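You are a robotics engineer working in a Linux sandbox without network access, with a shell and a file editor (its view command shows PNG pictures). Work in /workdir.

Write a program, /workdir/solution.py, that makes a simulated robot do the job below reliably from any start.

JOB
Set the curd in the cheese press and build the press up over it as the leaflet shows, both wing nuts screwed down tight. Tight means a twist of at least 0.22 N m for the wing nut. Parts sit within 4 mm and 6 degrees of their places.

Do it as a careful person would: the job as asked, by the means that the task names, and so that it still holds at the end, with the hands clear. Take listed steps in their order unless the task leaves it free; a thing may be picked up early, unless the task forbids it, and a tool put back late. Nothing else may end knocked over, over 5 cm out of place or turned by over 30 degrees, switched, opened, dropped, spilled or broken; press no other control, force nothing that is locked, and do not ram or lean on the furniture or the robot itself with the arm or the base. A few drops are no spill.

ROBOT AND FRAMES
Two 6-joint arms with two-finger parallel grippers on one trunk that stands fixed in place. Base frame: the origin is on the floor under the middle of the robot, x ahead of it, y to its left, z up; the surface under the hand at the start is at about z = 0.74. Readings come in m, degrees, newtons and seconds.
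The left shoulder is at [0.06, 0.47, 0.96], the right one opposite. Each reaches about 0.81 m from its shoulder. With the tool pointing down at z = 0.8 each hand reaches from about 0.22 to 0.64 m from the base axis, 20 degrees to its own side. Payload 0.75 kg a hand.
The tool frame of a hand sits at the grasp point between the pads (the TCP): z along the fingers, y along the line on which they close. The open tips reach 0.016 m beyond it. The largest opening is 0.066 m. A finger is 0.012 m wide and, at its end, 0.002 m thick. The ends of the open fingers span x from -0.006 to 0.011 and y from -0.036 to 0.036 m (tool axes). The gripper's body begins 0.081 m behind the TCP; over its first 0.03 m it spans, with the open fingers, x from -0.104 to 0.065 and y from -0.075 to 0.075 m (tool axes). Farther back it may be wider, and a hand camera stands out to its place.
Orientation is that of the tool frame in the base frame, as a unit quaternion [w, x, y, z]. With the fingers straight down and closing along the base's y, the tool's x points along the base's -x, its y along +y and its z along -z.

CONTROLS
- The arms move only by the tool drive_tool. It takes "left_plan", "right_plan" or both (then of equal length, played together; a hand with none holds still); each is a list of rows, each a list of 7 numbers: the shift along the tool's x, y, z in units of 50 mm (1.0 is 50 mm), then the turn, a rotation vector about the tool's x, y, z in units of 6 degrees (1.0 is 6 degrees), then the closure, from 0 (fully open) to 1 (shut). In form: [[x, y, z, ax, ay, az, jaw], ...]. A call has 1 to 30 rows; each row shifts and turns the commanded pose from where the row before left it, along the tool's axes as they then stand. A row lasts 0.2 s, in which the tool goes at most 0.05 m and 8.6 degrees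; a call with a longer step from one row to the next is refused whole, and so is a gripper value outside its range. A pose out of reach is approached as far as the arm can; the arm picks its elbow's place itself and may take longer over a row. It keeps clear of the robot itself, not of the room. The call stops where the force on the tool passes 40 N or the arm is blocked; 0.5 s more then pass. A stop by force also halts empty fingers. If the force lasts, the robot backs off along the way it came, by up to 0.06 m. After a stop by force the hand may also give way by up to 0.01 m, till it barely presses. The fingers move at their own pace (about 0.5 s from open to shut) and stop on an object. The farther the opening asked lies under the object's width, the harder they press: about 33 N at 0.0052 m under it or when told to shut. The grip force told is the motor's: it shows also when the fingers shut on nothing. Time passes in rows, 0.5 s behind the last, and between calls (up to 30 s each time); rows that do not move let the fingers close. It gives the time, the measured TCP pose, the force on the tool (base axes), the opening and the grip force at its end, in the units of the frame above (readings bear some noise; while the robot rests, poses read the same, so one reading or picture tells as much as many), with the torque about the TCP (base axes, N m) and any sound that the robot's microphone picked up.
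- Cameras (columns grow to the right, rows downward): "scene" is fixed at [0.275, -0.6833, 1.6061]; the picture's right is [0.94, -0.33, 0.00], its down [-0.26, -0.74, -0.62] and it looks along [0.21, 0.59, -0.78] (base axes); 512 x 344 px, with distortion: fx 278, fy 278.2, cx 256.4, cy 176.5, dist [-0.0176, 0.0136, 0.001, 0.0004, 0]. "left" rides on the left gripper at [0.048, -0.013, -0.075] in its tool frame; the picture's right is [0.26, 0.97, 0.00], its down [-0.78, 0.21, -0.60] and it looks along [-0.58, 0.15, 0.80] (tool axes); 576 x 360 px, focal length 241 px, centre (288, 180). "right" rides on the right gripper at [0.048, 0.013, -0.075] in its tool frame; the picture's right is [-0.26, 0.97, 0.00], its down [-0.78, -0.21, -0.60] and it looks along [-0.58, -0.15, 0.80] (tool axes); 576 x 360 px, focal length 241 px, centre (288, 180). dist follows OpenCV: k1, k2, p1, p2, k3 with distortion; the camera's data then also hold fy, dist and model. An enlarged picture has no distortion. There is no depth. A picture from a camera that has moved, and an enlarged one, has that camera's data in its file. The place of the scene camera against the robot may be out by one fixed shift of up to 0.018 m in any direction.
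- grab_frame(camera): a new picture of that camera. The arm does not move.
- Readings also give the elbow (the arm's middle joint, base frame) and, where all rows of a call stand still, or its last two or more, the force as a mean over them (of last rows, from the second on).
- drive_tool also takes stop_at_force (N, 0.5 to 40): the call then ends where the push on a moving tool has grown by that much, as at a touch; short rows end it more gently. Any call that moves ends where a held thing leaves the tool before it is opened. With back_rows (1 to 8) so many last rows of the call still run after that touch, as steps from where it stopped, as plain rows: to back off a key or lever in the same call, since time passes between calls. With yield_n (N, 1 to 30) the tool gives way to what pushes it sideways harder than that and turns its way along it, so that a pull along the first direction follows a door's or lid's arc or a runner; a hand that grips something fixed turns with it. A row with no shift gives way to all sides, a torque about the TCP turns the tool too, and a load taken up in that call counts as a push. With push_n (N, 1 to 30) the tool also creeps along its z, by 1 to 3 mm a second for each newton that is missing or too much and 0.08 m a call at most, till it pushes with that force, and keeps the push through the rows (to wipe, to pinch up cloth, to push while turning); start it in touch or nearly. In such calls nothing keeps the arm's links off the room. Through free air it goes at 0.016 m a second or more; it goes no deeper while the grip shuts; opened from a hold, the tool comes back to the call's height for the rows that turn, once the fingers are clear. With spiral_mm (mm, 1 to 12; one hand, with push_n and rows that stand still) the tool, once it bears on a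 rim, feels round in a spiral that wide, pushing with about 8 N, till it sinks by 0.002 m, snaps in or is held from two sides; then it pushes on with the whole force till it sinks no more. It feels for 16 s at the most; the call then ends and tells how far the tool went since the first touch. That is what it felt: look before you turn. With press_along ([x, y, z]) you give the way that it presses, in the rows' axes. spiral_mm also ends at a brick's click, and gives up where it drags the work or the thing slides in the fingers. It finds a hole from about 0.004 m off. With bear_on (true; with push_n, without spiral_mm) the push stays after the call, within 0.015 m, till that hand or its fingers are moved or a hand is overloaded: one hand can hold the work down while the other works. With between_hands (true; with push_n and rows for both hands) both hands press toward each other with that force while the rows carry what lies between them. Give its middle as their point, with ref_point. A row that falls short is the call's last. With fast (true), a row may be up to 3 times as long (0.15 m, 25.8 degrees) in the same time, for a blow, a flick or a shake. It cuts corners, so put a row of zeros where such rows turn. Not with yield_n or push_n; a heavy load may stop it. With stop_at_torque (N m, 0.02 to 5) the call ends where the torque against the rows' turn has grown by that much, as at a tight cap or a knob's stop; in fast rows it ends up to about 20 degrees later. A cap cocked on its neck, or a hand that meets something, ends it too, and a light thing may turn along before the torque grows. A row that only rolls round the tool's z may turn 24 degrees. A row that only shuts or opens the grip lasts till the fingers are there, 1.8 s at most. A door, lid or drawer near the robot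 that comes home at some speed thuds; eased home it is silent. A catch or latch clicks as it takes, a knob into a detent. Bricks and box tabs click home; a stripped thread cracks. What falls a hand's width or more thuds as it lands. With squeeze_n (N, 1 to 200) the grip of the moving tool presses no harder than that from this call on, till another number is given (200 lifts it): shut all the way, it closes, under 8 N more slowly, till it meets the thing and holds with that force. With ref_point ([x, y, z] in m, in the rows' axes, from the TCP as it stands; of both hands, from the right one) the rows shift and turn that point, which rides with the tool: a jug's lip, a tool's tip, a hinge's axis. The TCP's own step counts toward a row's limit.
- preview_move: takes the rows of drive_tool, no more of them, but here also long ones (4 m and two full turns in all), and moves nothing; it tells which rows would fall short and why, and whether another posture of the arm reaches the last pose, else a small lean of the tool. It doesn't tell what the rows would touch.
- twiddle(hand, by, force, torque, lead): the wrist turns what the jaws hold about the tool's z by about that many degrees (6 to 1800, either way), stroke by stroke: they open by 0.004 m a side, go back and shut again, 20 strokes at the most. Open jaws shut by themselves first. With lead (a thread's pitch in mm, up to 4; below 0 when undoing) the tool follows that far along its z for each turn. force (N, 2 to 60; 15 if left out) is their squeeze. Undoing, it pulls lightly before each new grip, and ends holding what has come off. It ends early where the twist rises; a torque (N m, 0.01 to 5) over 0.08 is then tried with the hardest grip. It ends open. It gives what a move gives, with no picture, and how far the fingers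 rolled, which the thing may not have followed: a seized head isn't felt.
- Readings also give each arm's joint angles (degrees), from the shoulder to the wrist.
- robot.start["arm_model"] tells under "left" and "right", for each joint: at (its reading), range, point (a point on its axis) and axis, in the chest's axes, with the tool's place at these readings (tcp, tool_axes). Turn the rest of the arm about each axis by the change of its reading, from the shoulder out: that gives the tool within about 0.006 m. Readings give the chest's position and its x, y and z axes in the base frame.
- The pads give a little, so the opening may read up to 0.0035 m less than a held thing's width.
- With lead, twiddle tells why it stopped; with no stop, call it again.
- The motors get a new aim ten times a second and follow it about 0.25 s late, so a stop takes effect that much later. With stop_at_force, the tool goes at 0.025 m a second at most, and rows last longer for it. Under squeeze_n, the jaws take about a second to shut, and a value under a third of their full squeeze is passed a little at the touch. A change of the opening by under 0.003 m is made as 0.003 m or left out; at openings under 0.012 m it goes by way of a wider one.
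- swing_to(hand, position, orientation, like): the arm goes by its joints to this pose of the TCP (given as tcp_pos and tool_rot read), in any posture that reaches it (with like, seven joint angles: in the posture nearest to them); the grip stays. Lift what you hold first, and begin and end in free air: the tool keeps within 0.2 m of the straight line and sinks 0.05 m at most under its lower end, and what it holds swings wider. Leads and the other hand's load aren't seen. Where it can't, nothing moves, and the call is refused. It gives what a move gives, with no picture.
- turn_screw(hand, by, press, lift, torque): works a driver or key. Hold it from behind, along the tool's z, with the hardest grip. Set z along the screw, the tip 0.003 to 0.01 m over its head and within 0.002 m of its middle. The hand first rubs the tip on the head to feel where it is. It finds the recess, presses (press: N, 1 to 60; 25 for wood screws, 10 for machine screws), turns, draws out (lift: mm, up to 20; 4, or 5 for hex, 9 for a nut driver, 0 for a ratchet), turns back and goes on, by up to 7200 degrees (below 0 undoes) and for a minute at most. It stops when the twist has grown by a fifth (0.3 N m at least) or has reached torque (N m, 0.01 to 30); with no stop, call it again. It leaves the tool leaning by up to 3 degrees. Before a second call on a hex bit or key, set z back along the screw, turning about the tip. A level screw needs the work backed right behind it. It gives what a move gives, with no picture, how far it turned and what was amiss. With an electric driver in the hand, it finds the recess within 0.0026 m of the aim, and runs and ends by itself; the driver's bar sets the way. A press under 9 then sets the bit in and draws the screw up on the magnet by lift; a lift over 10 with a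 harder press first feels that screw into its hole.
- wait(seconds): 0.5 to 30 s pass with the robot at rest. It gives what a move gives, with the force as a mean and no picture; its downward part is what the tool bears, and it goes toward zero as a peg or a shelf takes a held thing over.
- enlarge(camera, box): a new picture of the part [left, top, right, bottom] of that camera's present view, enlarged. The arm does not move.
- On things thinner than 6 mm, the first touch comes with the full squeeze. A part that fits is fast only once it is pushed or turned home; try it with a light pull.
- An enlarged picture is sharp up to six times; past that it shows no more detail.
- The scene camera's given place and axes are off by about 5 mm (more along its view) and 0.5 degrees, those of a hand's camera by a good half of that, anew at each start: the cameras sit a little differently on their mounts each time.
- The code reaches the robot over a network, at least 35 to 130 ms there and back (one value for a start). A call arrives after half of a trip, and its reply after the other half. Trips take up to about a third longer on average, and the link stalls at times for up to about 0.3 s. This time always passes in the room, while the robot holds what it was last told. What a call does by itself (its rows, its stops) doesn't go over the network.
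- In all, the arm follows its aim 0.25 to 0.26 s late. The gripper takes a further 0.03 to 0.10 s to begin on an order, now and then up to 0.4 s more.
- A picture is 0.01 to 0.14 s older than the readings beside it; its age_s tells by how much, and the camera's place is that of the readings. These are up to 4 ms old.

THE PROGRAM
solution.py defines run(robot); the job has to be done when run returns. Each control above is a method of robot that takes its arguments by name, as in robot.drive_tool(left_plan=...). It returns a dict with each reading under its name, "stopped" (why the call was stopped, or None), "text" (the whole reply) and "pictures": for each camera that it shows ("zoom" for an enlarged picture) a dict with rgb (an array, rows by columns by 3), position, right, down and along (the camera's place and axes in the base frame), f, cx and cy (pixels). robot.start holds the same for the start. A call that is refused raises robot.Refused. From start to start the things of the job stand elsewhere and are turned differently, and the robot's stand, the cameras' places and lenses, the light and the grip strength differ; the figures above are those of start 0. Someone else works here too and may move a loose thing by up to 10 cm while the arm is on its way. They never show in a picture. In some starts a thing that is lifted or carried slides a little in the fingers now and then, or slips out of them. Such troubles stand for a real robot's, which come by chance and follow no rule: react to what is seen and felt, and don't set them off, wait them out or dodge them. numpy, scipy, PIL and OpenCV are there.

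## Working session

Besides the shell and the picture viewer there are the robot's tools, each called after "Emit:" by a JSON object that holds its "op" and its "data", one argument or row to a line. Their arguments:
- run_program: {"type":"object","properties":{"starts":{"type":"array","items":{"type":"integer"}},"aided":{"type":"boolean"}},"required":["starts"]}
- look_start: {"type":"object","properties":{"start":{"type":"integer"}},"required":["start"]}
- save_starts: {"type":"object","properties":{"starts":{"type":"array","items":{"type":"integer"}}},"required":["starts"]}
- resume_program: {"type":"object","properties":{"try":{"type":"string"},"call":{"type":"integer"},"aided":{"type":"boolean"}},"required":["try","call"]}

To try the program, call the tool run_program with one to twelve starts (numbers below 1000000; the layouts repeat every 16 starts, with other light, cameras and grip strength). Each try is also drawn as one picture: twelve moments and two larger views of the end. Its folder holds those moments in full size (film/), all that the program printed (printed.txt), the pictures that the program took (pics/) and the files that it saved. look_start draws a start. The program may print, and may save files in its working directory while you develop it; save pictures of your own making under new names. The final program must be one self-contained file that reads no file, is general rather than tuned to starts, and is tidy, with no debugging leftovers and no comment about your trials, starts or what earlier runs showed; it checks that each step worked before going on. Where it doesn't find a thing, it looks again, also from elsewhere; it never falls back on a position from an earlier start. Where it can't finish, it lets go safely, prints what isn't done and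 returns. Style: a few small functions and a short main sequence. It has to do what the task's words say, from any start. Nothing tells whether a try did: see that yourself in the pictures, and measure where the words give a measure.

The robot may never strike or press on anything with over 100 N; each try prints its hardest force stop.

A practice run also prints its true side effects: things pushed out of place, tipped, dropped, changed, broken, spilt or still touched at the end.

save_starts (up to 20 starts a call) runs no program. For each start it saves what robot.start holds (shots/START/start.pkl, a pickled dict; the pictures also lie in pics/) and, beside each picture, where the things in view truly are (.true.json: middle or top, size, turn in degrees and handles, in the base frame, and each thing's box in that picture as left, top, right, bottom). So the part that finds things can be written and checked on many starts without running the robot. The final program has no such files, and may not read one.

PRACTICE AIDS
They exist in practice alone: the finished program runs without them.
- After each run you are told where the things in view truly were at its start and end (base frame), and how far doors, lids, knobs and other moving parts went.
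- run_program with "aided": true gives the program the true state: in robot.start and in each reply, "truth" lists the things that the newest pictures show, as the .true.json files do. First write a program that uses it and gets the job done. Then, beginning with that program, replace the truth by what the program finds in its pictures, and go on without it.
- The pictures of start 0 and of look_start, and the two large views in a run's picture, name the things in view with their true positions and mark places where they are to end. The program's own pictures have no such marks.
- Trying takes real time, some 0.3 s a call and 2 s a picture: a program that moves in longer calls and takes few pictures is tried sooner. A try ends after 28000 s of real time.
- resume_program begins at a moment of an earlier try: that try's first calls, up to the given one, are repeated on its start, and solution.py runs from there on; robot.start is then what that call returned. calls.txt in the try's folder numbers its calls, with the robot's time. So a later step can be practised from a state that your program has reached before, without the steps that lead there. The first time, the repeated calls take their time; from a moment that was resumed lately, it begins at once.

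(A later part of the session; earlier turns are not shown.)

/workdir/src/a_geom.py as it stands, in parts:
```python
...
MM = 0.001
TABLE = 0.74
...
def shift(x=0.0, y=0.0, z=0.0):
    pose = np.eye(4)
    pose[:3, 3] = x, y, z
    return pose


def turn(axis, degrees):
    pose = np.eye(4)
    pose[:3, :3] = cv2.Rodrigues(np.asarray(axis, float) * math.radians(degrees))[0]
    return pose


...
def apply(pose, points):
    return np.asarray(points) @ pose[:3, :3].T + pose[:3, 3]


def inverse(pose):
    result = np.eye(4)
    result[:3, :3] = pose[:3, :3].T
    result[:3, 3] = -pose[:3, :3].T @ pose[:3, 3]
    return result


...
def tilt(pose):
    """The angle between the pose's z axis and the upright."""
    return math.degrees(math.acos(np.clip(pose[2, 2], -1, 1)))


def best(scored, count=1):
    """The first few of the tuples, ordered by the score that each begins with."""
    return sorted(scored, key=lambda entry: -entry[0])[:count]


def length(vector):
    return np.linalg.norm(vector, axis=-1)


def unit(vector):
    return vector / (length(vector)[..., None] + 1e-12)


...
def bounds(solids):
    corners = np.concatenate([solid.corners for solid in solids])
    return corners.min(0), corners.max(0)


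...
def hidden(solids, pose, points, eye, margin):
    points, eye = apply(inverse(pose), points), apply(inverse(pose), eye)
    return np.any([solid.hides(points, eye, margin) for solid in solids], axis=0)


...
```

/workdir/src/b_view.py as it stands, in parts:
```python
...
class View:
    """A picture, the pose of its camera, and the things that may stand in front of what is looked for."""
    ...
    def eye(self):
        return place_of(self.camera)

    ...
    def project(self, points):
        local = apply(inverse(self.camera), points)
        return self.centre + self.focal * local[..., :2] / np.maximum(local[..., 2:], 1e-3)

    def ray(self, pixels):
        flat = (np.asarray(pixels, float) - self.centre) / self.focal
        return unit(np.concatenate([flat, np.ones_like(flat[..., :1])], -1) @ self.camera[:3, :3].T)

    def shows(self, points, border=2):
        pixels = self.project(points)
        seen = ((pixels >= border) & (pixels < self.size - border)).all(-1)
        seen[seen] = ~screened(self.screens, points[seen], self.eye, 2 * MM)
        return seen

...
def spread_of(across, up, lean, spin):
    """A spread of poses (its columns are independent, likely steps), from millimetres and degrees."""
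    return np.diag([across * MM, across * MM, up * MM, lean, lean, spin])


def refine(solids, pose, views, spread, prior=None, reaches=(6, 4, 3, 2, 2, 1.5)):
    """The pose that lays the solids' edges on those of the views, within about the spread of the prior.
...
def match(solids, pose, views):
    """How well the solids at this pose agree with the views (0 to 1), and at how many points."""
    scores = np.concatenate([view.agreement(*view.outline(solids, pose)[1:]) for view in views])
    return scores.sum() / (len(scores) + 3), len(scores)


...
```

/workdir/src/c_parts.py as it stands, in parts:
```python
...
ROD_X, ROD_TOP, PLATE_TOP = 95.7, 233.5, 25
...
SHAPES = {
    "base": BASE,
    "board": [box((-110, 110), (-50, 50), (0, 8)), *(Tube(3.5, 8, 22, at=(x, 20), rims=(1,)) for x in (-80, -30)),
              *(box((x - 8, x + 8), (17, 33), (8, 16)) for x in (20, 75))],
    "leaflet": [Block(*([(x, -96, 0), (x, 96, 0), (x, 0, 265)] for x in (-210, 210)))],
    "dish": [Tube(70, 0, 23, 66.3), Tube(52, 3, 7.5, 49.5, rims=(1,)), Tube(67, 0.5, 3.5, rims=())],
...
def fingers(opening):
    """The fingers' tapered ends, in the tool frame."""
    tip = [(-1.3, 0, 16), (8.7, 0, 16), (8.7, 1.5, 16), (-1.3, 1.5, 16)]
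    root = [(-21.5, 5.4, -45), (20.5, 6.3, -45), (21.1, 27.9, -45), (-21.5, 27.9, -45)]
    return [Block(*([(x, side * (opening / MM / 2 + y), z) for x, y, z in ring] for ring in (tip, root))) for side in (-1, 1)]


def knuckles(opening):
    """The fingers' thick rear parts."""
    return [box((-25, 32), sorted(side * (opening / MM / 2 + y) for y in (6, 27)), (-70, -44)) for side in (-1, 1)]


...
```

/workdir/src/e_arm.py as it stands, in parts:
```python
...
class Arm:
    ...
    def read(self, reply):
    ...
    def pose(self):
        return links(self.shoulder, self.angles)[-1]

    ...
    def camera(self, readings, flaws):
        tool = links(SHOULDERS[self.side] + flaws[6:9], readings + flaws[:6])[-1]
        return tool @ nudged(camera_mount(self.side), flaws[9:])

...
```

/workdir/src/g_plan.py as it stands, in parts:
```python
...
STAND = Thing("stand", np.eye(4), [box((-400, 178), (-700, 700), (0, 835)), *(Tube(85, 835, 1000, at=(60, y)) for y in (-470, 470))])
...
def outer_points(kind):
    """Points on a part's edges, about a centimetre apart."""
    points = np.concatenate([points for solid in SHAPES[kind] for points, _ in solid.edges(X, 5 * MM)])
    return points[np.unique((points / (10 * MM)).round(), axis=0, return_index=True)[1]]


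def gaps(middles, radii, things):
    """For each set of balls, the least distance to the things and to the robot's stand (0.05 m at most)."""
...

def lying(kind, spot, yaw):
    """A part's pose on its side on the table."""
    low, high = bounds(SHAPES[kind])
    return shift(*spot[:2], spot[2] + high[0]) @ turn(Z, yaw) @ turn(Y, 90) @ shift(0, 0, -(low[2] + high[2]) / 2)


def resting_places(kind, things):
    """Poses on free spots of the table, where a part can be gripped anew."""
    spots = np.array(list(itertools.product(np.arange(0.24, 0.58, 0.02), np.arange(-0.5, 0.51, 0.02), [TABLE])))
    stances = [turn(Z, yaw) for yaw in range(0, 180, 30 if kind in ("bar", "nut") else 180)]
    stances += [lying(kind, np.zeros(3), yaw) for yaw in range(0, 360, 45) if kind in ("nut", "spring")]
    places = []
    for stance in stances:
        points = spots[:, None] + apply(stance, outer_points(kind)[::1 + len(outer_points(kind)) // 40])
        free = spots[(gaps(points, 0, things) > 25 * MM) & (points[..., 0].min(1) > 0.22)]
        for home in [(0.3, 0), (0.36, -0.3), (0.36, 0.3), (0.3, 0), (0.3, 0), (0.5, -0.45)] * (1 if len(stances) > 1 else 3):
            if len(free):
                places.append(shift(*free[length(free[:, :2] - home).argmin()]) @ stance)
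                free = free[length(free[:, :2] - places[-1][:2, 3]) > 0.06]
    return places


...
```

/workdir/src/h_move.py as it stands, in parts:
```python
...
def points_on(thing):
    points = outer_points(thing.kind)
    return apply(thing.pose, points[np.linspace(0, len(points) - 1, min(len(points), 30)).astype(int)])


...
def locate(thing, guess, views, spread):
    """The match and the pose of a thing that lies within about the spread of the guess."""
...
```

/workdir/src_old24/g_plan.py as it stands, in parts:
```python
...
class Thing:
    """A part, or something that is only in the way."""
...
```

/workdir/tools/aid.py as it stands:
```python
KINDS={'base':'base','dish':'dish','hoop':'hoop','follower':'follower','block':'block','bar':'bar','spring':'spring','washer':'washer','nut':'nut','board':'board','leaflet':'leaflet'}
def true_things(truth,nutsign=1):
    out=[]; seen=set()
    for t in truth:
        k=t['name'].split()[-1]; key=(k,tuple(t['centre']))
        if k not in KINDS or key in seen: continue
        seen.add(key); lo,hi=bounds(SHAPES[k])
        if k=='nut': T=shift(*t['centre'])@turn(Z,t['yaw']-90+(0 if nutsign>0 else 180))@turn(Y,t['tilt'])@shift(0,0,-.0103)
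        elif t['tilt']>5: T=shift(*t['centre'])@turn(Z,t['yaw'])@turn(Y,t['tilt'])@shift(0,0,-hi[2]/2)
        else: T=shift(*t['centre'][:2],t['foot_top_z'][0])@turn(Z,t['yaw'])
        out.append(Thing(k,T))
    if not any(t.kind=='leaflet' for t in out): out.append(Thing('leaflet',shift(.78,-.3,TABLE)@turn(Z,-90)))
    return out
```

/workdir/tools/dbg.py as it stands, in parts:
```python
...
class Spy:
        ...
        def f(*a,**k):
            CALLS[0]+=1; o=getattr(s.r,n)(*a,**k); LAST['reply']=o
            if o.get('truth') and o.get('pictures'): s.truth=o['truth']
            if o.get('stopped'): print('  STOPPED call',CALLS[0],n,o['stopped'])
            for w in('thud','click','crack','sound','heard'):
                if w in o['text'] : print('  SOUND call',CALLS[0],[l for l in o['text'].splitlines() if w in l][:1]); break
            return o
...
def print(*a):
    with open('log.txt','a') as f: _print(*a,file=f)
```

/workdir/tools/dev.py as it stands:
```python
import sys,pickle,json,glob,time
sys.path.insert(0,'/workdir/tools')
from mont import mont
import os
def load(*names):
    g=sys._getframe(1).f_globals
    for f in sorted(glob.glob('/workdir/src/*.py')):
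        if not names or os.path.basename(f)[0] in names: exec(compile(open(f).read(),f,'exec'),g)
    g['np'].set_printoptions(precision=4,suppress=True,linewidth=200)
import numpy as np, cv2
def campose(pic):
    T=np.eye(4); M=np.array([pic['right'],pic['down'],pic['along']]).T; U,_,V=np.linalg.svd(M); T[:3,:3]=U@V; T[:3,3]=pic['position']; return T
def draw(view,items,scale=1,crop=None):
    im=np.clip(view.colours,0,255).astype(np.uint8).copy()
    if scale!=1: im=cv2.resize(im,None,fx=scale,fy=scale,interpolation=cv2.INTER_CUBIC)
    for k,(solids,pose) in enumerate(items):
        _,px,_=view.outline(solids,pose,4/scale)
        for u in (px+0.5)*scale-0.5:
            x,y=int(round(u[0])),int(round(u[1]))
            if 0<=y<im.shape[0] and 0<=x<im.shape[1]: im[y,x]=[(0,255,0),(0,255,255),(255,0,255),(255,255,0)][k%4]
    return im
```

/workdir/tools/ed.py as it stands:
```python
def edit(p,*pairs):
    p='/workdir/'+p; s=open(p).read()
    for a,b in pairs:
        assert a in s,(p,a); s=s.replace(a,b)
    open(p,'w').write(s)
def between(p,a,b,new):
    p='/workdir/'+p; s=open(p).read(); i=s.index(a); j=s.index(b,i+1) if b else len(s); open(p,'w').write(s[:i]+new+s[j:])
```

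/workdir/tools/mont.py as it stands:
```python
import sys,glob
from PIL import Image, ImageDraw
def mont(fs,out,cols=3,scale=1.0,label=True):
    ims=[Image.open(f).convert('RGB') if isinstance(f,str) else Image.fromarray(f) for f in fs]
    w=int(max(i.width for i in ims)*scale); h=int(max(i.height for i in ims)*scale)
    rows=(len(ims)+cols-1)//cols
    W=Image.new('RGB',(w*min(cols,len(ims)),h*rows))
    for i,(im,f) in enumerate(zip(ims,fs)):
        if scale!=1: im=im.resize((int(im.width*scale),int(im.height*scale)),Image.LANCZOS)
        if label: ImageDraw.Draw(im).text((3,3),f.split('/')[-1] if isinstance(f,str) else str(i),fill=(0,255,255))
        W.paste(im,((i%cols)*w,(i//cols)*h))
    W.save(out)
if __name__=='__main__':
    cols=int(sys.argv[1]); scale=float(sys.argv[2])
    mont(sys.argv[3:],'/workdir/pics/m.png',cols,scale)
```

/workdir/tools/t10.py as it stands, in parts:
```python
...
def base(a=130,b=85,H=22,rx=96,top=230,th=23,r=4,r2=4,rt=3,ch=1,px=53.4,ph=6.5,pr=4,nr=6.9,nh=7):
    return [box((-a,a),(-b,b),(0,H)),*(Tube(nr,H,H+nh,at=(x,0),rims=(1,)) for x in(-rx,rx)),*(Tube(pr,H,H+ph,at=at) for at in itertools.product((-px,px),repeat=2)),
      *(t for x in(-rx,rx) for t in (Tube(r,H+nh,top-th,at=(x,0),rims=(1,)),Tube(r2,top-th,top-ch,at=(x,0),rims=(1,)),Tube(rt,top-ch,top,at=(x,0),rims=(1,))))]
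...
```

View /workdir/pics/m.png

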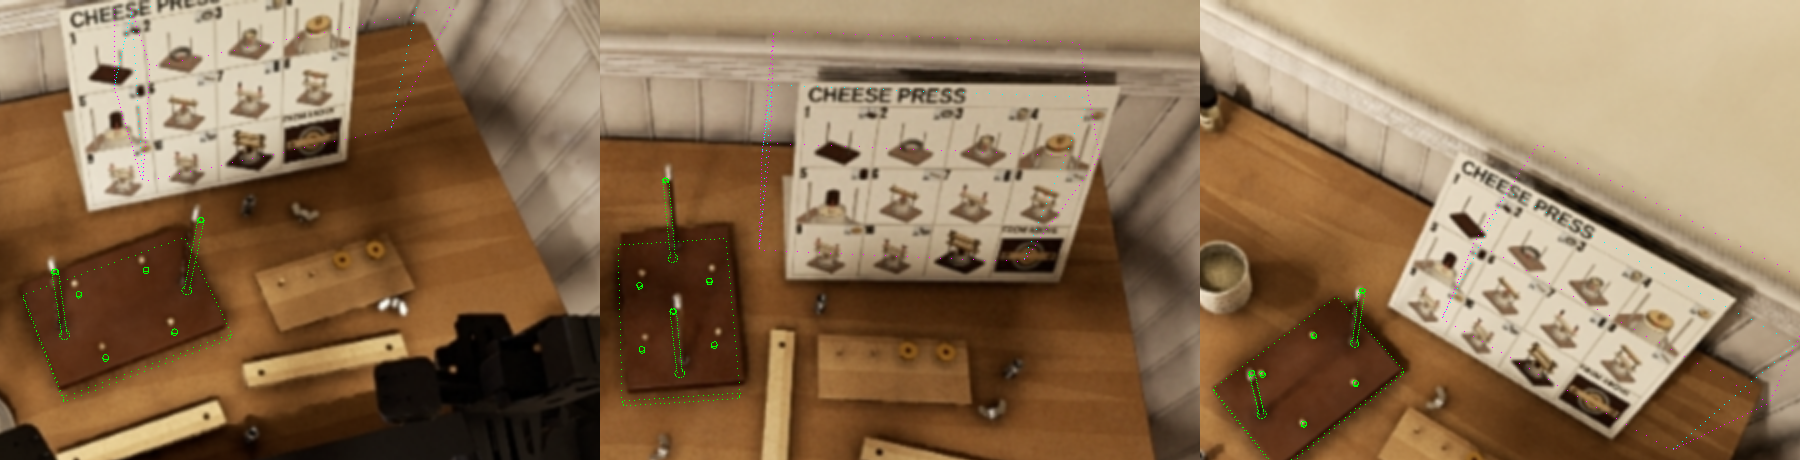

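```bash
cd /workdir; cat > src/c_scan.py <<'E'


# ---------------------------------------------------------------- searching the table

class Mosaic:
    """The edges that some views show, laid on level planes over the table."""

    LOW, HIGH = np.array([0.05, -0.8]), np.array([0.95, 0.8])

    def __init__(self, views, pitch):
        self.views, self.pitch, self.layers = views, pitch, {}
        self.size = ((self.HIGH - self.LOW) / pitch).astype(int)
        self.fields = [self.levelled(view) for view in views]

    def levelled(self, view):
        """The view's edges as they would run on a level plane, and where its screens leave the table in sight."""
        pixels = np.stack(np.meshgrid(*map(np.arange, view.size)), -1)
        grain = view.grain @ [1, 1j]
        normals = np.stack([np.sqrt(grain).real, np.sqrt(grain).imag], -1)
        normals = np.dstack([normals, -(normals * (pixels - view.centre)).sum(-1) / view.focal]) @ view.camera[:2, :3].T
        grain = abs(grain) * (unit(normals) @ [1, 1j]) ** 2
        rays = view.ray(pixels[3::6, 3::6])
        spots = view.eye + rays * (TABLE + 0.03 - view.eye[2]) / np.minimum(rays[..., 2:], -0.1)
        seen = cv2.resize(view.shows(spots, 0).astype(np.float32), view.size)
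        blur = 0.6 * self.pitch * view.focal / np.median(length(spots - view.eye))
        return cv2.GaussianBlur((np.dstack([grain.real, grain.imag, 1 + 0 * seen]) * seen[..., None]).astype(np.float32), (0, 0), blur)

    def layer(self, level):
        """The edges on the plane that lies so many pitches above the table."""
        if level not in self.layers:
            plane = np.c_[np.eye(4, 2) * self.pitch, [*self.LOW, TABLE + level * self.pitch, 1]]
            total = np.zeros((*self.size[::-1], 3), np.float32)
            for view, field in zip(self.views, self.fields):
                lens = np.c_[np.eye(3, 2) * view.focal, [*view.centre, 1]]
                total += cv2.warpPerspective(field, lens @ inverse(view.camera)[:3] @ plane, self.size,
                                             flags=cv2.WARP_INVERSE_MAP + cv2.INTER_LINEAR)
            self.layers[level] = np.moveaxis(total[..., :2] / (total[..., 2:] + 0.3), -1, 0).copy()
        return self.layers[level]

    def scores(self, solids, stance):
        """How well the solids' level edges, as seen from above, suit each spot of the table."""
        eye, (low, high) = apply(inverse(stance), 9 * Z), bounds(solids)
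        edges = [edge for solid in solids for edge in solid.edges(eye, max(2 * MM, length(high - low) / 25))]
        points, ways = (np.concatenate(part) for part in zip(*edges))
        points, ways = apply(stance, points), ways @ stance[:3, :3].T
        weights = sum(1.0 - hidden(solids, stance, points, Z + 0.4 * side, -0.1 * MM) for side in (X, -X, Y, -Y))
        keep = (weights > 2) & (abs(ways[:, 2]) < 0.5)
        grains = -weights[keep] * (unit(ways[keep, :2]) @ [1, 1j]) ** 2 / weights[keep].sum()
        total = np.zeros(self.size[::-1], np.float32)
        for (x, y, level), grain in zip((points[keep] / self.pitch).round().astype(int), grains):
            here, there = (np.s_[max(-way * y, 0):total.shape[0] - max(way * y, 0), max(-way * x, 0):total.shape[1] - max(way * x, 0)]
                           for way in (1, -1))
            for edges, share in zip(self.layer(level), (grain.real, grain.imag)):
                total[here] += np.float32(share) * edges[there]
        return total

    def candidates(self, solids, stances, count):
        """The likeliest poses of the solids on the table, each in one of the stances."""
        top, choice = np.zeros(self.size[::-1], np.float32), np.zeros(self.size[::-1], int)
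        for index, stance in enumerate(stances):
            scores = self.scores(solids, stance)
            choice[scores > top], top = index, np.maximum(scores, top)
        peaks = np.argwhere((top == ndimage.maximum_filter(top, 7)) & (top > 0))
        return best([(top[y, x], shift(*self.LOW + self.pitch * np.array([x, y]), TABLE) @ stances[choice[y, x]]) for y, x in peaks], count)


def lying(kind, yaw, roll=0):
    """A part's pose on its side."""
    low, high = bounds(SHAPES[kind])
    return shift(0, 0, high[0]) @ turn(Z, yaw) @ turn(Y, 90) @ turn(Z, roll) @ shift(0, 0, -(low[2] + high[2]) / 2)


def stances(kind):
    """The ways in which a thing may rest on the table, or on the board or the base."""
    yaws = {"base": range(0, 180, 3), "leaflet": range(0, 180, 3), "board": range(0, 360, 3), "bar": range(0, 180, 2),
            "nut": range(0, 180, 15)}.get(kind, [0])
    poses = [turn(Z, yaw) for yaw in yaws]
    poses += [lying(kind, yaw) for yaw in range(0, 180, 12) if kind in ("block", "spring")]
    poses += [lying(kind, yaw, roll) for yaw in range(0, 360, 12) for roll in (-20, 0, 20) if kind == "nut"]
    return [shift(0, 0, rise * MM) @ pose for pose in poses for rise in ((0, 8, 16, PLATE_TOP) if kind in SMALL else [0])]


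SMALL = ("spring", "washer", "nut")
E
python3 - <<'E'
import sys; sys.path.insert(0,'/workdir/tools')
from ed import *
between('src/g_plan.py','def lying(kind, spot, yaw):','def resting_places','')
edit('src/g_plan.py',("lying(kind, np.zeros(3), yaw)","lying(kind, yaw)"))
E
cat > tools/s2.py <<'E'
from dev import *; load(); exec(open('/workdir/tools/aid.py').read())
np.set_printoptions(precision=1)
n=sys.argv[1]; d=pickle.load(open(f'/workdir/runs/024_start{n}/survey.pkl','rb'))
T=true_things(d['truth']); B=[t for t in T if t.kind=='base'][0]; F=d['base']@inverse(B.pose)
for t in T: t.pose=F@t.pose
views=[View(s['pic'],s['camera'],[Thing('hand',s['tool'],fingers(s['opening'])+knuckles(s['opening']))]) for s in d['shots']]
t0=time.time(); M=Mosaic(views,2*MM); print('mosaic',len(views),round(time.time()-t0,1))
for kind in sys.argv[2:] or ('board','bar','dish','hoop','follower','block','spring','washer','nut'):
    t0=time.time(); C=M.candidates(SHAPES[kind],stances(kind),5); t1=time.time(); out=[]
    for s,p in C:
        th=Thing(kind,p); V=[v for v in views if v.shows(points_on(th)).mean()>.5]
        if not V: out.append('%.2f/none'%s); continue
        q,_=refine(th.solids,p,V,spread_of(2,2,3,5)); m=match(th.solids,q,V)[0]
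        mid=np.mean(bounds(th.solids),0); e=min(length(apply(q,mid)-apply(t.pose,mid)) for t in T if t.kind==kind)*1e3
        out.append('%.2f/%.2f(%d)e%.0f'%(s,m,len(V),e))
    print(kind,'%.1f+%.1fs'%(t1-t0,time.time()-t1),*out)
im=length(np.moveaxis(M.layer(4),0,-1)); cv2.imwrite('/workdir/pics/m.png',np.clip(im.T[::-1,::-1]*400,0,255))
E
cd tools; export OMP_NUM_THREADS=1; (python3 s2.py 3 > /tmp/a.txt 2>&1 &  python3 s2.py 6 > /tmp/b.txt 2>&1; wait); cat /tmp/a.txt /tmp/b.txt
```

```text
[ WARN:0@28.991] global loadsave.cpp:1063 imwrite_ Unsupported depth image for selected encoder is fallbacked to CV_8U.
mosaic 24 0.9
board 5.8+0.3s 0.48/0.52(3)e2 0.26/0.27(4)e49 0.26/0.21(2)e26 0.24/0.18(2)e51 0.22/0.18(4)e38
bar 3.1+0.2s 0.56/0.90(3)e2 0.56/0.80(4)e3 0.39/0.54(4)e6 0.38/0.41(3)e20 0.38/0.52(4)e20
dish 0.3+0.2s 0.61/0.78(3)e1 0.27/0.26(3)e302 0.27/0.31(4)e295 0.25/0.27(3)e315 0.23/0.25(2)e315
hoop 0.4+0.2s 0.60/0.84(3)e2 0.27/0.21(4)e23 0.25/0.38(4)e297 0.22/0.26(3)e318 0.16/0.11(4)e348
follower 0.5+0.2s 0.56/0.78(4)e2 0.25/0.31(4)e286 0.24/0.26(4)e293 0.21/0.20(4)e273 0.19/0.21(4)e304
block 0.7+0.1s 0.57/0.59(1)e1118 0.55/0.11(2)e954 0.54/0.18(2)e854 0.52/0.30(3)e781 0.52/0.20(1)e963
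spring 2.4+0.1s 0.63/0.11(3)e132 0.61/0.19(4)e270 0.60/0.21(4)e300 0.60/0.24(3)e349 0.60/0.21(4)e359
washer 0.4+0.1s 0.55/0.77(3)e2 0.52/0.84(2)e1 0.30/0.29(4)e676 0.28/0.30(3)e143 0.26/0.31(3)e385
nut 12.0+0.2s 0.44/0.47(3)e2 0.42/0.59(2)e2 0.36/0.17(4)e63 0.34/0.23(2)e89 0.33/0.21(3)e67
[ WARN:0@28.715] global loadsave.cpp:1063 imwrite_ Unsupported depth image for selected encoder is fallbacked to CV_8U.
mosaic 24 0.9
board 5.8+0.2s 0.42/0.51(2)e4 0.29/0.26(2)e20 0.24/0.13(2)e35 0.23/0.18(3)e59 0.23/0.26(2)e50
bar 3.1+0.2s 0.59/0.88(3)e3 0.54/0.84(3)e2 0.40/0.51(3)e11 0.40/0.46(3)e10 0.38/0.54(3)e32
dish 0.2+0.3s 0.67/0.83(3)e3 0.25/0.26(4)e224 0.24/0.29(4)e288 0.21/0.24(3)e207 0.18/0.20(2)e605
hoop 0.4+0.2s 0.66/0.88(3)e2 0.19/0.22(3)e234 0.19/0.36(3)e225 0.18/0.30(3)e203 0.17/0.29(3)e224
follower 0.5+0.2s 0.61/0.83(4)e4 0.27/0.28(4)e279 0.22/0.29(4)e272 0.20/0.26(4)e152 0.19/0.23(3)e303
block 0.6+0.1s 0.65/0.56(1)e1171 0.64/0.58(1)e1172 0.64/0.67(1)e1188 0.57/0.27(2)e1018 0.57/0.38(1)e1173
spring 2.5+0.1s 0.81/0.29(2)e343 0.76/0.07(3)e404 0.76/0.31(2)e313 0.75/0.32(2)e278 0.73/0.11(3)e424
washer 0.4+0.1s 0.57/0.88(4)e4 0.56/0.82(2)e4 0.31/0.32(4)e97 0.30/0.31(3)e683 0.26/0.33(2)e845
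nut 11.8+0.3s 0.41/0.54(4)e4 0.41/0.55(5)e4 0.36/0.27(4)e71 0.34/0.34(2)e805 0.34/0.22(5)e172
```

```bash
cd /workdir; python3 - <<'E'
import sys; sys.path.insert(0,'/workdir/tools')
from ed import *
between('src/c_scan.py','        keep = (weights > 2)','    def candidates','''        keep = (weights > 1) & (abs(ways[:, 2]) < 0.7)
        cells, grains = (points[keep] / self.pitch).round().astype(int), -weights[keep] * (unit(ways[keep, :2]) @ [1, 1j]) ** 2
        lengthwise = (grains * np.conj(grains.sum() + 1e-3)).real > 0
        return np.sqrt(math.prod(self.agreement(cells[group], grains[group]) for group in (lengthwise, ~lengthwise) if group.any()))

    def agreement(self, cells, grains):
        total = np.zeros(self.size[::-1], np.float32)
        for (x, y, level), grain in zip(cells, grains / abs(grains).sum()):
            here, there = (np.s_[max(-way * y, 0):total.shape[0] - max(way * y, 0), max(-way * x, 0):total.shape[1] - max(way * x, 0)]
                           for way in (1, -1))
            for edges, share in zip(self.layer(level), (grain.real, grain.imag)):
                total[here] += np.float32(share) * edges[there]
        return np.maximum(total, 0)

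''')
E
cd tools; export OMP_NUM_THREADS=1; (python3 s2.py 3 > /tmp/a.txt 2>&1 &  python3 s2.py 6 > /tmp/b.txt 2>&1; wait); cat /tmp/a.txt /tmp/b.txt | grep -v WARN
```

```text
mosaic 24 0.9
board 8.9+0.3s 0.46/0.52(3)e2 0.19/0.21(2)e26 0.18/0.18(2)e44 0.18/0.19(2)e52 0.16/0.19(4)e39
bar 4.8+0.2s 0.52/0.90(3)e2 0.48/0.80(4)e3 0.24/0.38(3)e30 0.23/0.22(4)e26 0.21/0.41(3)e21
dish 0.3+0.2s 0.60/0.78(3)e1 0.25/0.26(3)e302 0.24/0.31(4)e295 0.24/0.27(3)e315 0.24/0.30(2)e320
hoop 0.4+0.2s 0.53/0.84(3)e2 0.30/0.36(4)e298 0.21/0.24(3)e314 0.19/0.25(4)e292 0.18/0.23(4)e198
follower 0.5+0.2s 0.51/0.78(4)e2 0.27/0.31(4)e285 0.20/0.21(4)e304 0.17/0.16(4)e310 0.17/0.22(4)e204
block 2.0+0.1s 0.47/0.75(4)e0 0.31/0.28(4)e336 0.30/0.45(1)e1141 0.28/0.30(2)e777 0.27/0.26(2)e756
spring 3.4+0.1s 0.39/0.53(3)e2 0.38/0.61(3)e2 0.36/0.43(3)e202 0.35/0.46(4)e384 0.30/0.36(4)e218
washer 0.2+0.1s 0.52/0.77(3)e2 0.51/0.84(2)e1 0.30/0.31(4)e679 0.27/0.30(3)e143 0.26/0.31(3)e385
nut 20.0+0.2s 0.31/0.24(3)e65 0.30/0.31(3)e249 0.29/0.27(3)e76 0.29/0.22(2)e91 0.29/0.23(4)e566
mosaic 24 0.9
board 8.8+0.2s 0.41/0.51(2)e4 0.27/0.26(2)e19 0.21/0.13(2)e35 0.20/0.26(2)e50 0.19/0.18(3)e59
bar 4.8+0.2s 0.50/0.88(3)e3 0.44/0.84(3)e2 0.23/0.45(3)e18 0.23/0.23(3)e19 0.22/0.40(4)e27
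dish 0.2+0.3s 0.65/0.83(3)e3 0.23/0.26(4)e224 0.21/0.29(4)e288 0.20/0.24(3)e207 0.18/0.19(4)e229
hoop 0.4+0.2s 0.60/0.88(3)e2 0.25/0.36(3)e224 0.22/0.29(3)e224 0.21/0.30(3)e202 0.18/0.22(4)e147
follower 0.5+0.2s 0.55/0.83(4)e4 0.25/0.30(3)e288 0.25/0.28(4)e279 0.23/0.29(4)e272 0.21/0.26(4)e152
block 1.9+0.1s 0.45/0.79(2)e4 0.28/0.25(3)e457 0.26/0.16(2)e104 0.24/-0.01(1)e371 0.24/0.41(1)e402
spring 3.4+0.1s 0.38/0.65(2)e485 0.35/0.31(4)e81 0.32/0.39(4)e86 0.32/0.17(1)e1050 0.31/0.42(4)e203
washer 0.2+0.1s 0.56/0.88(4)e4 0.53/0.82(2)e4 0.31/0.32(4)e97 0.29/0.30(3)e680 0.26/0.27(2)e398
nut 20.4+0.3s 0.33/0.55(5)e4 0.32/0.30(4)e73 0.30/0.27(5)e181 0.29/0.25(3)e75 0.29/0.34(2)e805
```

View /workdir/pics/m.png

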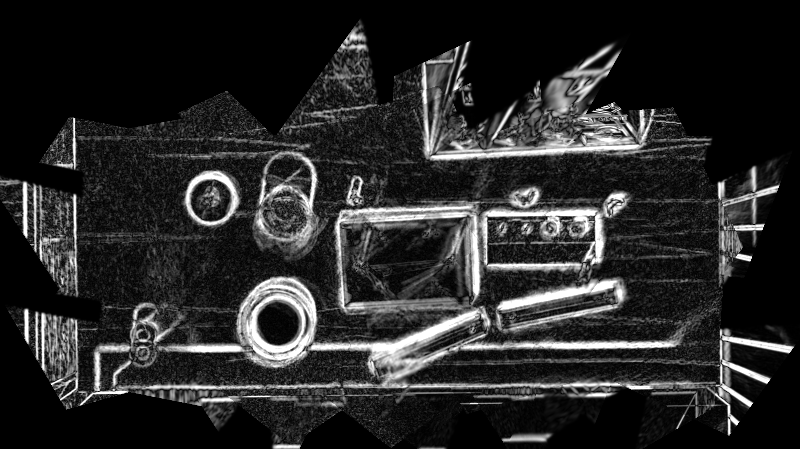

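```bash
cd /workdir; python3 - <<'E'
import sys; sys.path.insert(0,'/workdir/tools')
from ed import *
edit('src/c_scan.py',("LOW, HIGH = np.array([0.05, -0.8]), np.array([0.95, 0.8])","LOW, HIGH = np.array([0.14, -0.7]), np.array([0.9, 0.7])"),
("self.layers[level] = np.moveaxis(total[..., :2] / (total[..., 2:] + 0.3), -1, 0).copy()","self.layers[level] = np.tile((total[..., :2] / (total[..., 2:] + 0.3)).reshape(-1, 2).T, 2).copy()"),
('"""The edges on the plane that lies so many pitches above the table."""','"""The edges on the plane that lies so many pitches above the table: row after row, twice over."""'))
between('src/c_scan.py','    def agreement(self, cells','    def candidates','''    def agreement(self, cells, grains):
        total = np.zeros(self.size.prod(), np.float32)
        for (x, y, level), grain in zip(cells, grains / abs(grains).sum()):
            start = (y * self.size[0] + x) % len(total)
            for edges, share in zip(self.layer(level), (grain.real, grain.imag)):
                cv2.scaleAdd(edges[start:start + len(total)], share, total, total)
        return np.maximum(total, 0).reshape(self.size[::-1])

''')
between('src/c_scan.py','def stances(kind)',None,'''def stances(kind):
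    """The ways in which a thing may rest on a level surface."""
    yaws = {"base": range(0, 180, 3), "leaflet": range(0, 180, 3), "board": range(0, 360, 3), "bar": range(0, 180, 2),
            "nut": range(0, 180, 15)}.get(kind, [0])
    poses = [turn(Z, yaw) for yaw in yaws]
    poses += [lying(kind, yaw) for yaw in range(0, 180, 12) if kind in ("block", "spring")]
    return poses + [lying(kind, yaw, roll) for yaw in range(0, 360, 12) for roll in (-20, 0, 20) if kind == "nut"]
''')
E
cat > src/h_survey.py <<'E'


# ---------------------------------------------------------------- finding the things

COUNTS = {"board": 1, "dish": 1, "hoop": 1, "follower": 1, "bar": 2, "block": 1, "washer": 2, "spring": 2, "nut": 2}
SUPPORTS = (0, 8, 16, PLATE_TOP)


def may_rest(thing, things):
    """Whether the thing is clear of the others, and lies on the table or on one of them."""
    points = apply(thing.pose, outer_points(thing.kind))
    underside = points[points[:, 2] < points[:, 2].min() + 3 * MM]
    underside = np.r_[underside, [underside.mean(0)]] - 3 * MM * Z
    return gaps(points, 0, things) > -3.5 * MM and (underside[:, 2].min() < TABLE + MM or gaps(underside, 0, things) < MM)


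def pick_out(mosaic, kind, things):
    """What may be things of the kind, beside the known ones: the best match first."""
    found = []
    for height in SUPPORTS if kind in ("spring", "washer", "nut") else [0]:
        poses = mosaic.candidates(SHAPES[kind], shift(0, 0, height * MM) @ stances(kind), 150)
        guesses = (Thing(kind, pose) for _, pose in poses)
        for thing in itertools.islice((guess for guess in guesses if may_rest(guess, things)), 12):
            views = [view for view in mosaic.views if view.shows(points_on(thing)).mean() > 0.4]
            if views:
                score, thing.pose = locate(thing, thing.pose, views, spread_of(2, 1, 3, 5))
                found.append((score, thing))
    return best(found, 8)
E
cat > tools/s2.py <<'E'
from dev import *; load(); exec(open('/workdir/tools/aid.py').read())
np.set_printoptions(precision=1)
for n in sys.argv[1].split(','):
  d=pickle.load(open(f'/workdir/runs/024_start{n}/survey.pkl','rb'))
  from lay import truth as lt
  T=true_things(d['truth']); B=[t for t in T if t.kind=='base'][0]; F=d['base']@inverse(B.pose)
  T+=true_things(lt(int(n)))
  for t in T: t.pose=F@t.pose
  things=[t for t in T if t.kind=='base'][:1]+[t for t in T if t.kind=='leaflet'][-1:]
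  views=[View(s['pic'],s['camera'],[Thing('hand',s['tool'],fingers(s['opening'])+knuckles(s['opening'])),STAND]+things) for s in d['shots']]
  t0=time.time(); M=Mosaic(views,2*MM); print('start',n,things[1].pose[:2,3]*1e3)
  for kind,count in COUNTS.items():
    t0=time.time(); out=[]; new=[]
    for m,th in pick_out(M,kind,things):
        if not may_rest(th,things+new): continue
        mid=np.mean(bounds(th.solids),0); e=min(length(apply(th.pose,mid)-apply(t.pose,mid)) for t in T if t.kind==kind)*1e3
        out.append('%.2f e%.0f'%(m,e)+(' %s t%.0f;'%((apply(th.pose,mid)*1e3).round().astype(int),tilt(th.pose)) if e>8 and m>.35 else ';'))
        if len(new)<count: new.append(th)
    things+=new
    for v in views: v.screens+=new
    print(' ',kind,'%.0fs'%(time.time()-t0),*out[:count+2])
E
cat tools/lay.py | head -12; cd tools; export OMP_NUM_THREADS=1; (python3 s2.py 3,5 > /tmp/a.txt 2>&1 &  python3 s2.py 6,13 > /tmp/b.txt 2>&1; wait); cat /tmp/a.txt /tmp/b.txt | grep -v WARN
```

```text
from dev import *
load('a')
def truth(n):
    T={}
    for c in('scene','left','right'):
        for t in json.load(open(f'/workdir/shots/{n}/pics/000_{c}.true.json'))['things']: T[(t['name'],tuple(t['centre']))]=t
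    return list(T.values())
if __name__=='__main__':
  ims=[]
  for n in range(16):
    im=np.full((300,480,3),255,np.uint8); P=lambda p:(int(240-p[1]*400),int(360-p[0]*400))
    for y in(.47,-.47): cv2.circle(im,P((.06,y)),int(.55*400),(180,220,180),1)
start 3 [ 741.3999 -298.5426]
  board 6s 0.52 e2; 0.35 e438 [ 384 -655  751] t0; 0.24 e26;
  dish 3s 0.76 e1; 0.31 e298; 0.29 e317;
  hoop 3s 0.86 e1; 0.35 e302; 0.31 e321;
  follower 4s 0.78 e2; 0.24 e726; 0.24 e731;
  bar 5s 0.88 e2; 0.82 e3; 0.52 e21 [ 362 -288  750] t2; 0.50 e45 [ 368 -223  750] t1;
  block 2s 0.76 e1142 [ 473 -689  762] t90; 0.75 e0; 0.65 e1138 [ 459 -687  761] t90;
  washer 4s 0.86 e1; 0.79 e2; 0.66 e37 [ 518 -329  742] t0; 0.43 e677 [531 429 758] t0;
  spring 10s 0.72 e552 [ 414 -662  749] t90; 0.63 e571 [ 411 -681  749] t90; 0.60 e1; 0.56 e2;
  nut 19s 0.51 e2; 0.47 e2; 0.41 e183 [ 667 -512  756] t90; 0.29 e372;
start 5 [ 713.8673 -231.103 ]
  board 6s 0.57 e1; 0.28 e56; 0.25 e39;
  dish 3s 0.81 e2; 0.29 e246; 0.26 e252;
  hoop 3s 0.83 e1; 0.33 e255; 0.32 e259;
  follower 2s 0.78 e1; 0.31 e245; 0.24 e1103;
  bar 4s 0.92 e1; 0.90 e1; 0.51 e27 [ 260 -280  749] t1; 0.48 e18 [ 357 -317  749] t1;
  block 2s 0.78 e1; 0.76 e1105 [ 466 -683  762] t90; 0.65 e1079 [ 242 -669  762] t90;
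  washer 4s 0.85 e2; 0.85 e1; 0.54 e681 [508 380 758] t1; 0.38 e684 [510 382 766] t0;
  spring 9s 0.64 e530 [ 197 -656  749] t90; 0.61 e2; 0.60 e2; 0.49 e405 [ 505 -665  748] t94;
  nut 20s 0.62 e3; 0.61 e2; 0.32 e82; 0.31 e550;
start 6 [ 745.7017 -262.9192]
  board 7s 0.46 e4; 0.20 e13; 0.18 e52;
  dish 4s 0.83 e3; 0.30 e287; 0.26 e222;
  hoop 2s 0.89 e2; 0.39 e225 [293 248 776] t2; 0.35 e923 [ 504 -692  778] t4;
  follower 3s 0.83 e4; 0.30 e281; 0.27 e277;
  bar 5s 0.88 e3; 0.84 e2; 0.51 e32 [ 326 -286  749] t0; 0.47 e10 [ 335 -327  750] t6;
  block 2s 0.80 e4; 0.74 e1207 [ 465 -685  762] t90; 0.72 e1201 [ 465 -679  762] t90;
  washer 4s 0.89 e4; 0.85 e4; 0.69 e34 [ 511 -384  741] t0; 0.46 e681 [547 377 758] t0;
  spring 9s 0.66 e15 [ 413 -375  760] t1; 0.65 e485 [549  91 760] t1; 0.65 e4; 0.53 e22 [ 407 -373  757] t90;
  nut 19s 0.55 e4; 0.54 e4; 0.30 e592; 0.30 e51;
start 13 [ 784.0884 -296.2843]
  board 6s 0.56 e3; 0.26 e27; 0.19 e44;
  dish 3s 0.80 e1; 0.35 e385; 0.31 e354;
  hoop 2s 0.83 e1; 0.37 e315 [331 232 776] t2; 0.35 e993;
  follower 2s 0.80 e2; 0.28 e383; 0.26 e811;
  bar 5s 0.87 e2; 0.80 e2; 0.48 e19 [ 413 -316  751] t2; 0.47 e12 [ 336 -340  750] t1;
  block 3s 0.78 e1; 0.46 e377 [658 667 762] t90; 0.42 e1160 [ 497 -670  761] t92;
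  washer 4s 0.89 e2; 0.89 e2; 0.54 e751 [648 442 757] t0; 0.53 e180 [ 465 -141  741] t1;
  spring 9s 0.69 e72 [473  92 774] t90; 0.64 e369 [ 445 -697  749] t90; 0.59 e0; 0.45 e345 [ 512 -668  748] t93;
  nut 18s 0.56 e1; 0.38 e488 [ 412 -416  765] t88; 0.37 e407 [ 541 -363  756] t91; 0.32 e432;
```

```bash
cd /workdir/tools; cat > s3.py <<'E'
from dev import *; load(); exec(open('/workdir/tools/aid.py').read())
from lay import truth as lt
ims=[]
for n,pts in ((13,[(473,92,774),(412,-416,765),(541,-363,756)]),(6,[(413,-375,760)])):
  print([(t['name'][-6:],t['centre'],t['tilt']) for t in lt(n) if t['name'][-3:] in('nut','ing')])
  d=pickle.load(open(f'/workdir/runs/024_start{n}/survey.pkl','rb'))
  views=[View(s['pic'],s['camera'],[Thing('hand',s['tool'],fingers(s['opening'])+knuckles(s['opening']))]) for s in d['shots']]
  for p in pts:
    p=np.array([p])*MM
    for v in [v for v in views if v.shows(p,20)[0]][:3]:
        ims.append(cv2.resize(cv2.getRectSubPix(s:=v.colours,(140,140),tuple(map(float,v.project(p)[0]))),(250,250)))
while len(ims)%6: ims.append(ims[0]*0)
cv2.imwrite('/workdir/pics/m.png',np.vstack([np.hstack(ims[i:i+6]) for i in range(0,len(ims),6)])[:,:,::-1].astype(np.uint8))
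E
python3 s3.py
```

```text
[('spring', [0.511, 0.032, 0.76], 0), ('spring', [0.445, -0.331, 0.757], 62), ('ng nut', [0.573, 0.04, 0.748], 90)]
[('spring', [0.419, -0.379, 0.768], 0), ('ng nut', [0.532, -0.43, 0.748], 90), ('ng nut', [0.549, -0.254, 0.748], 90)]
```

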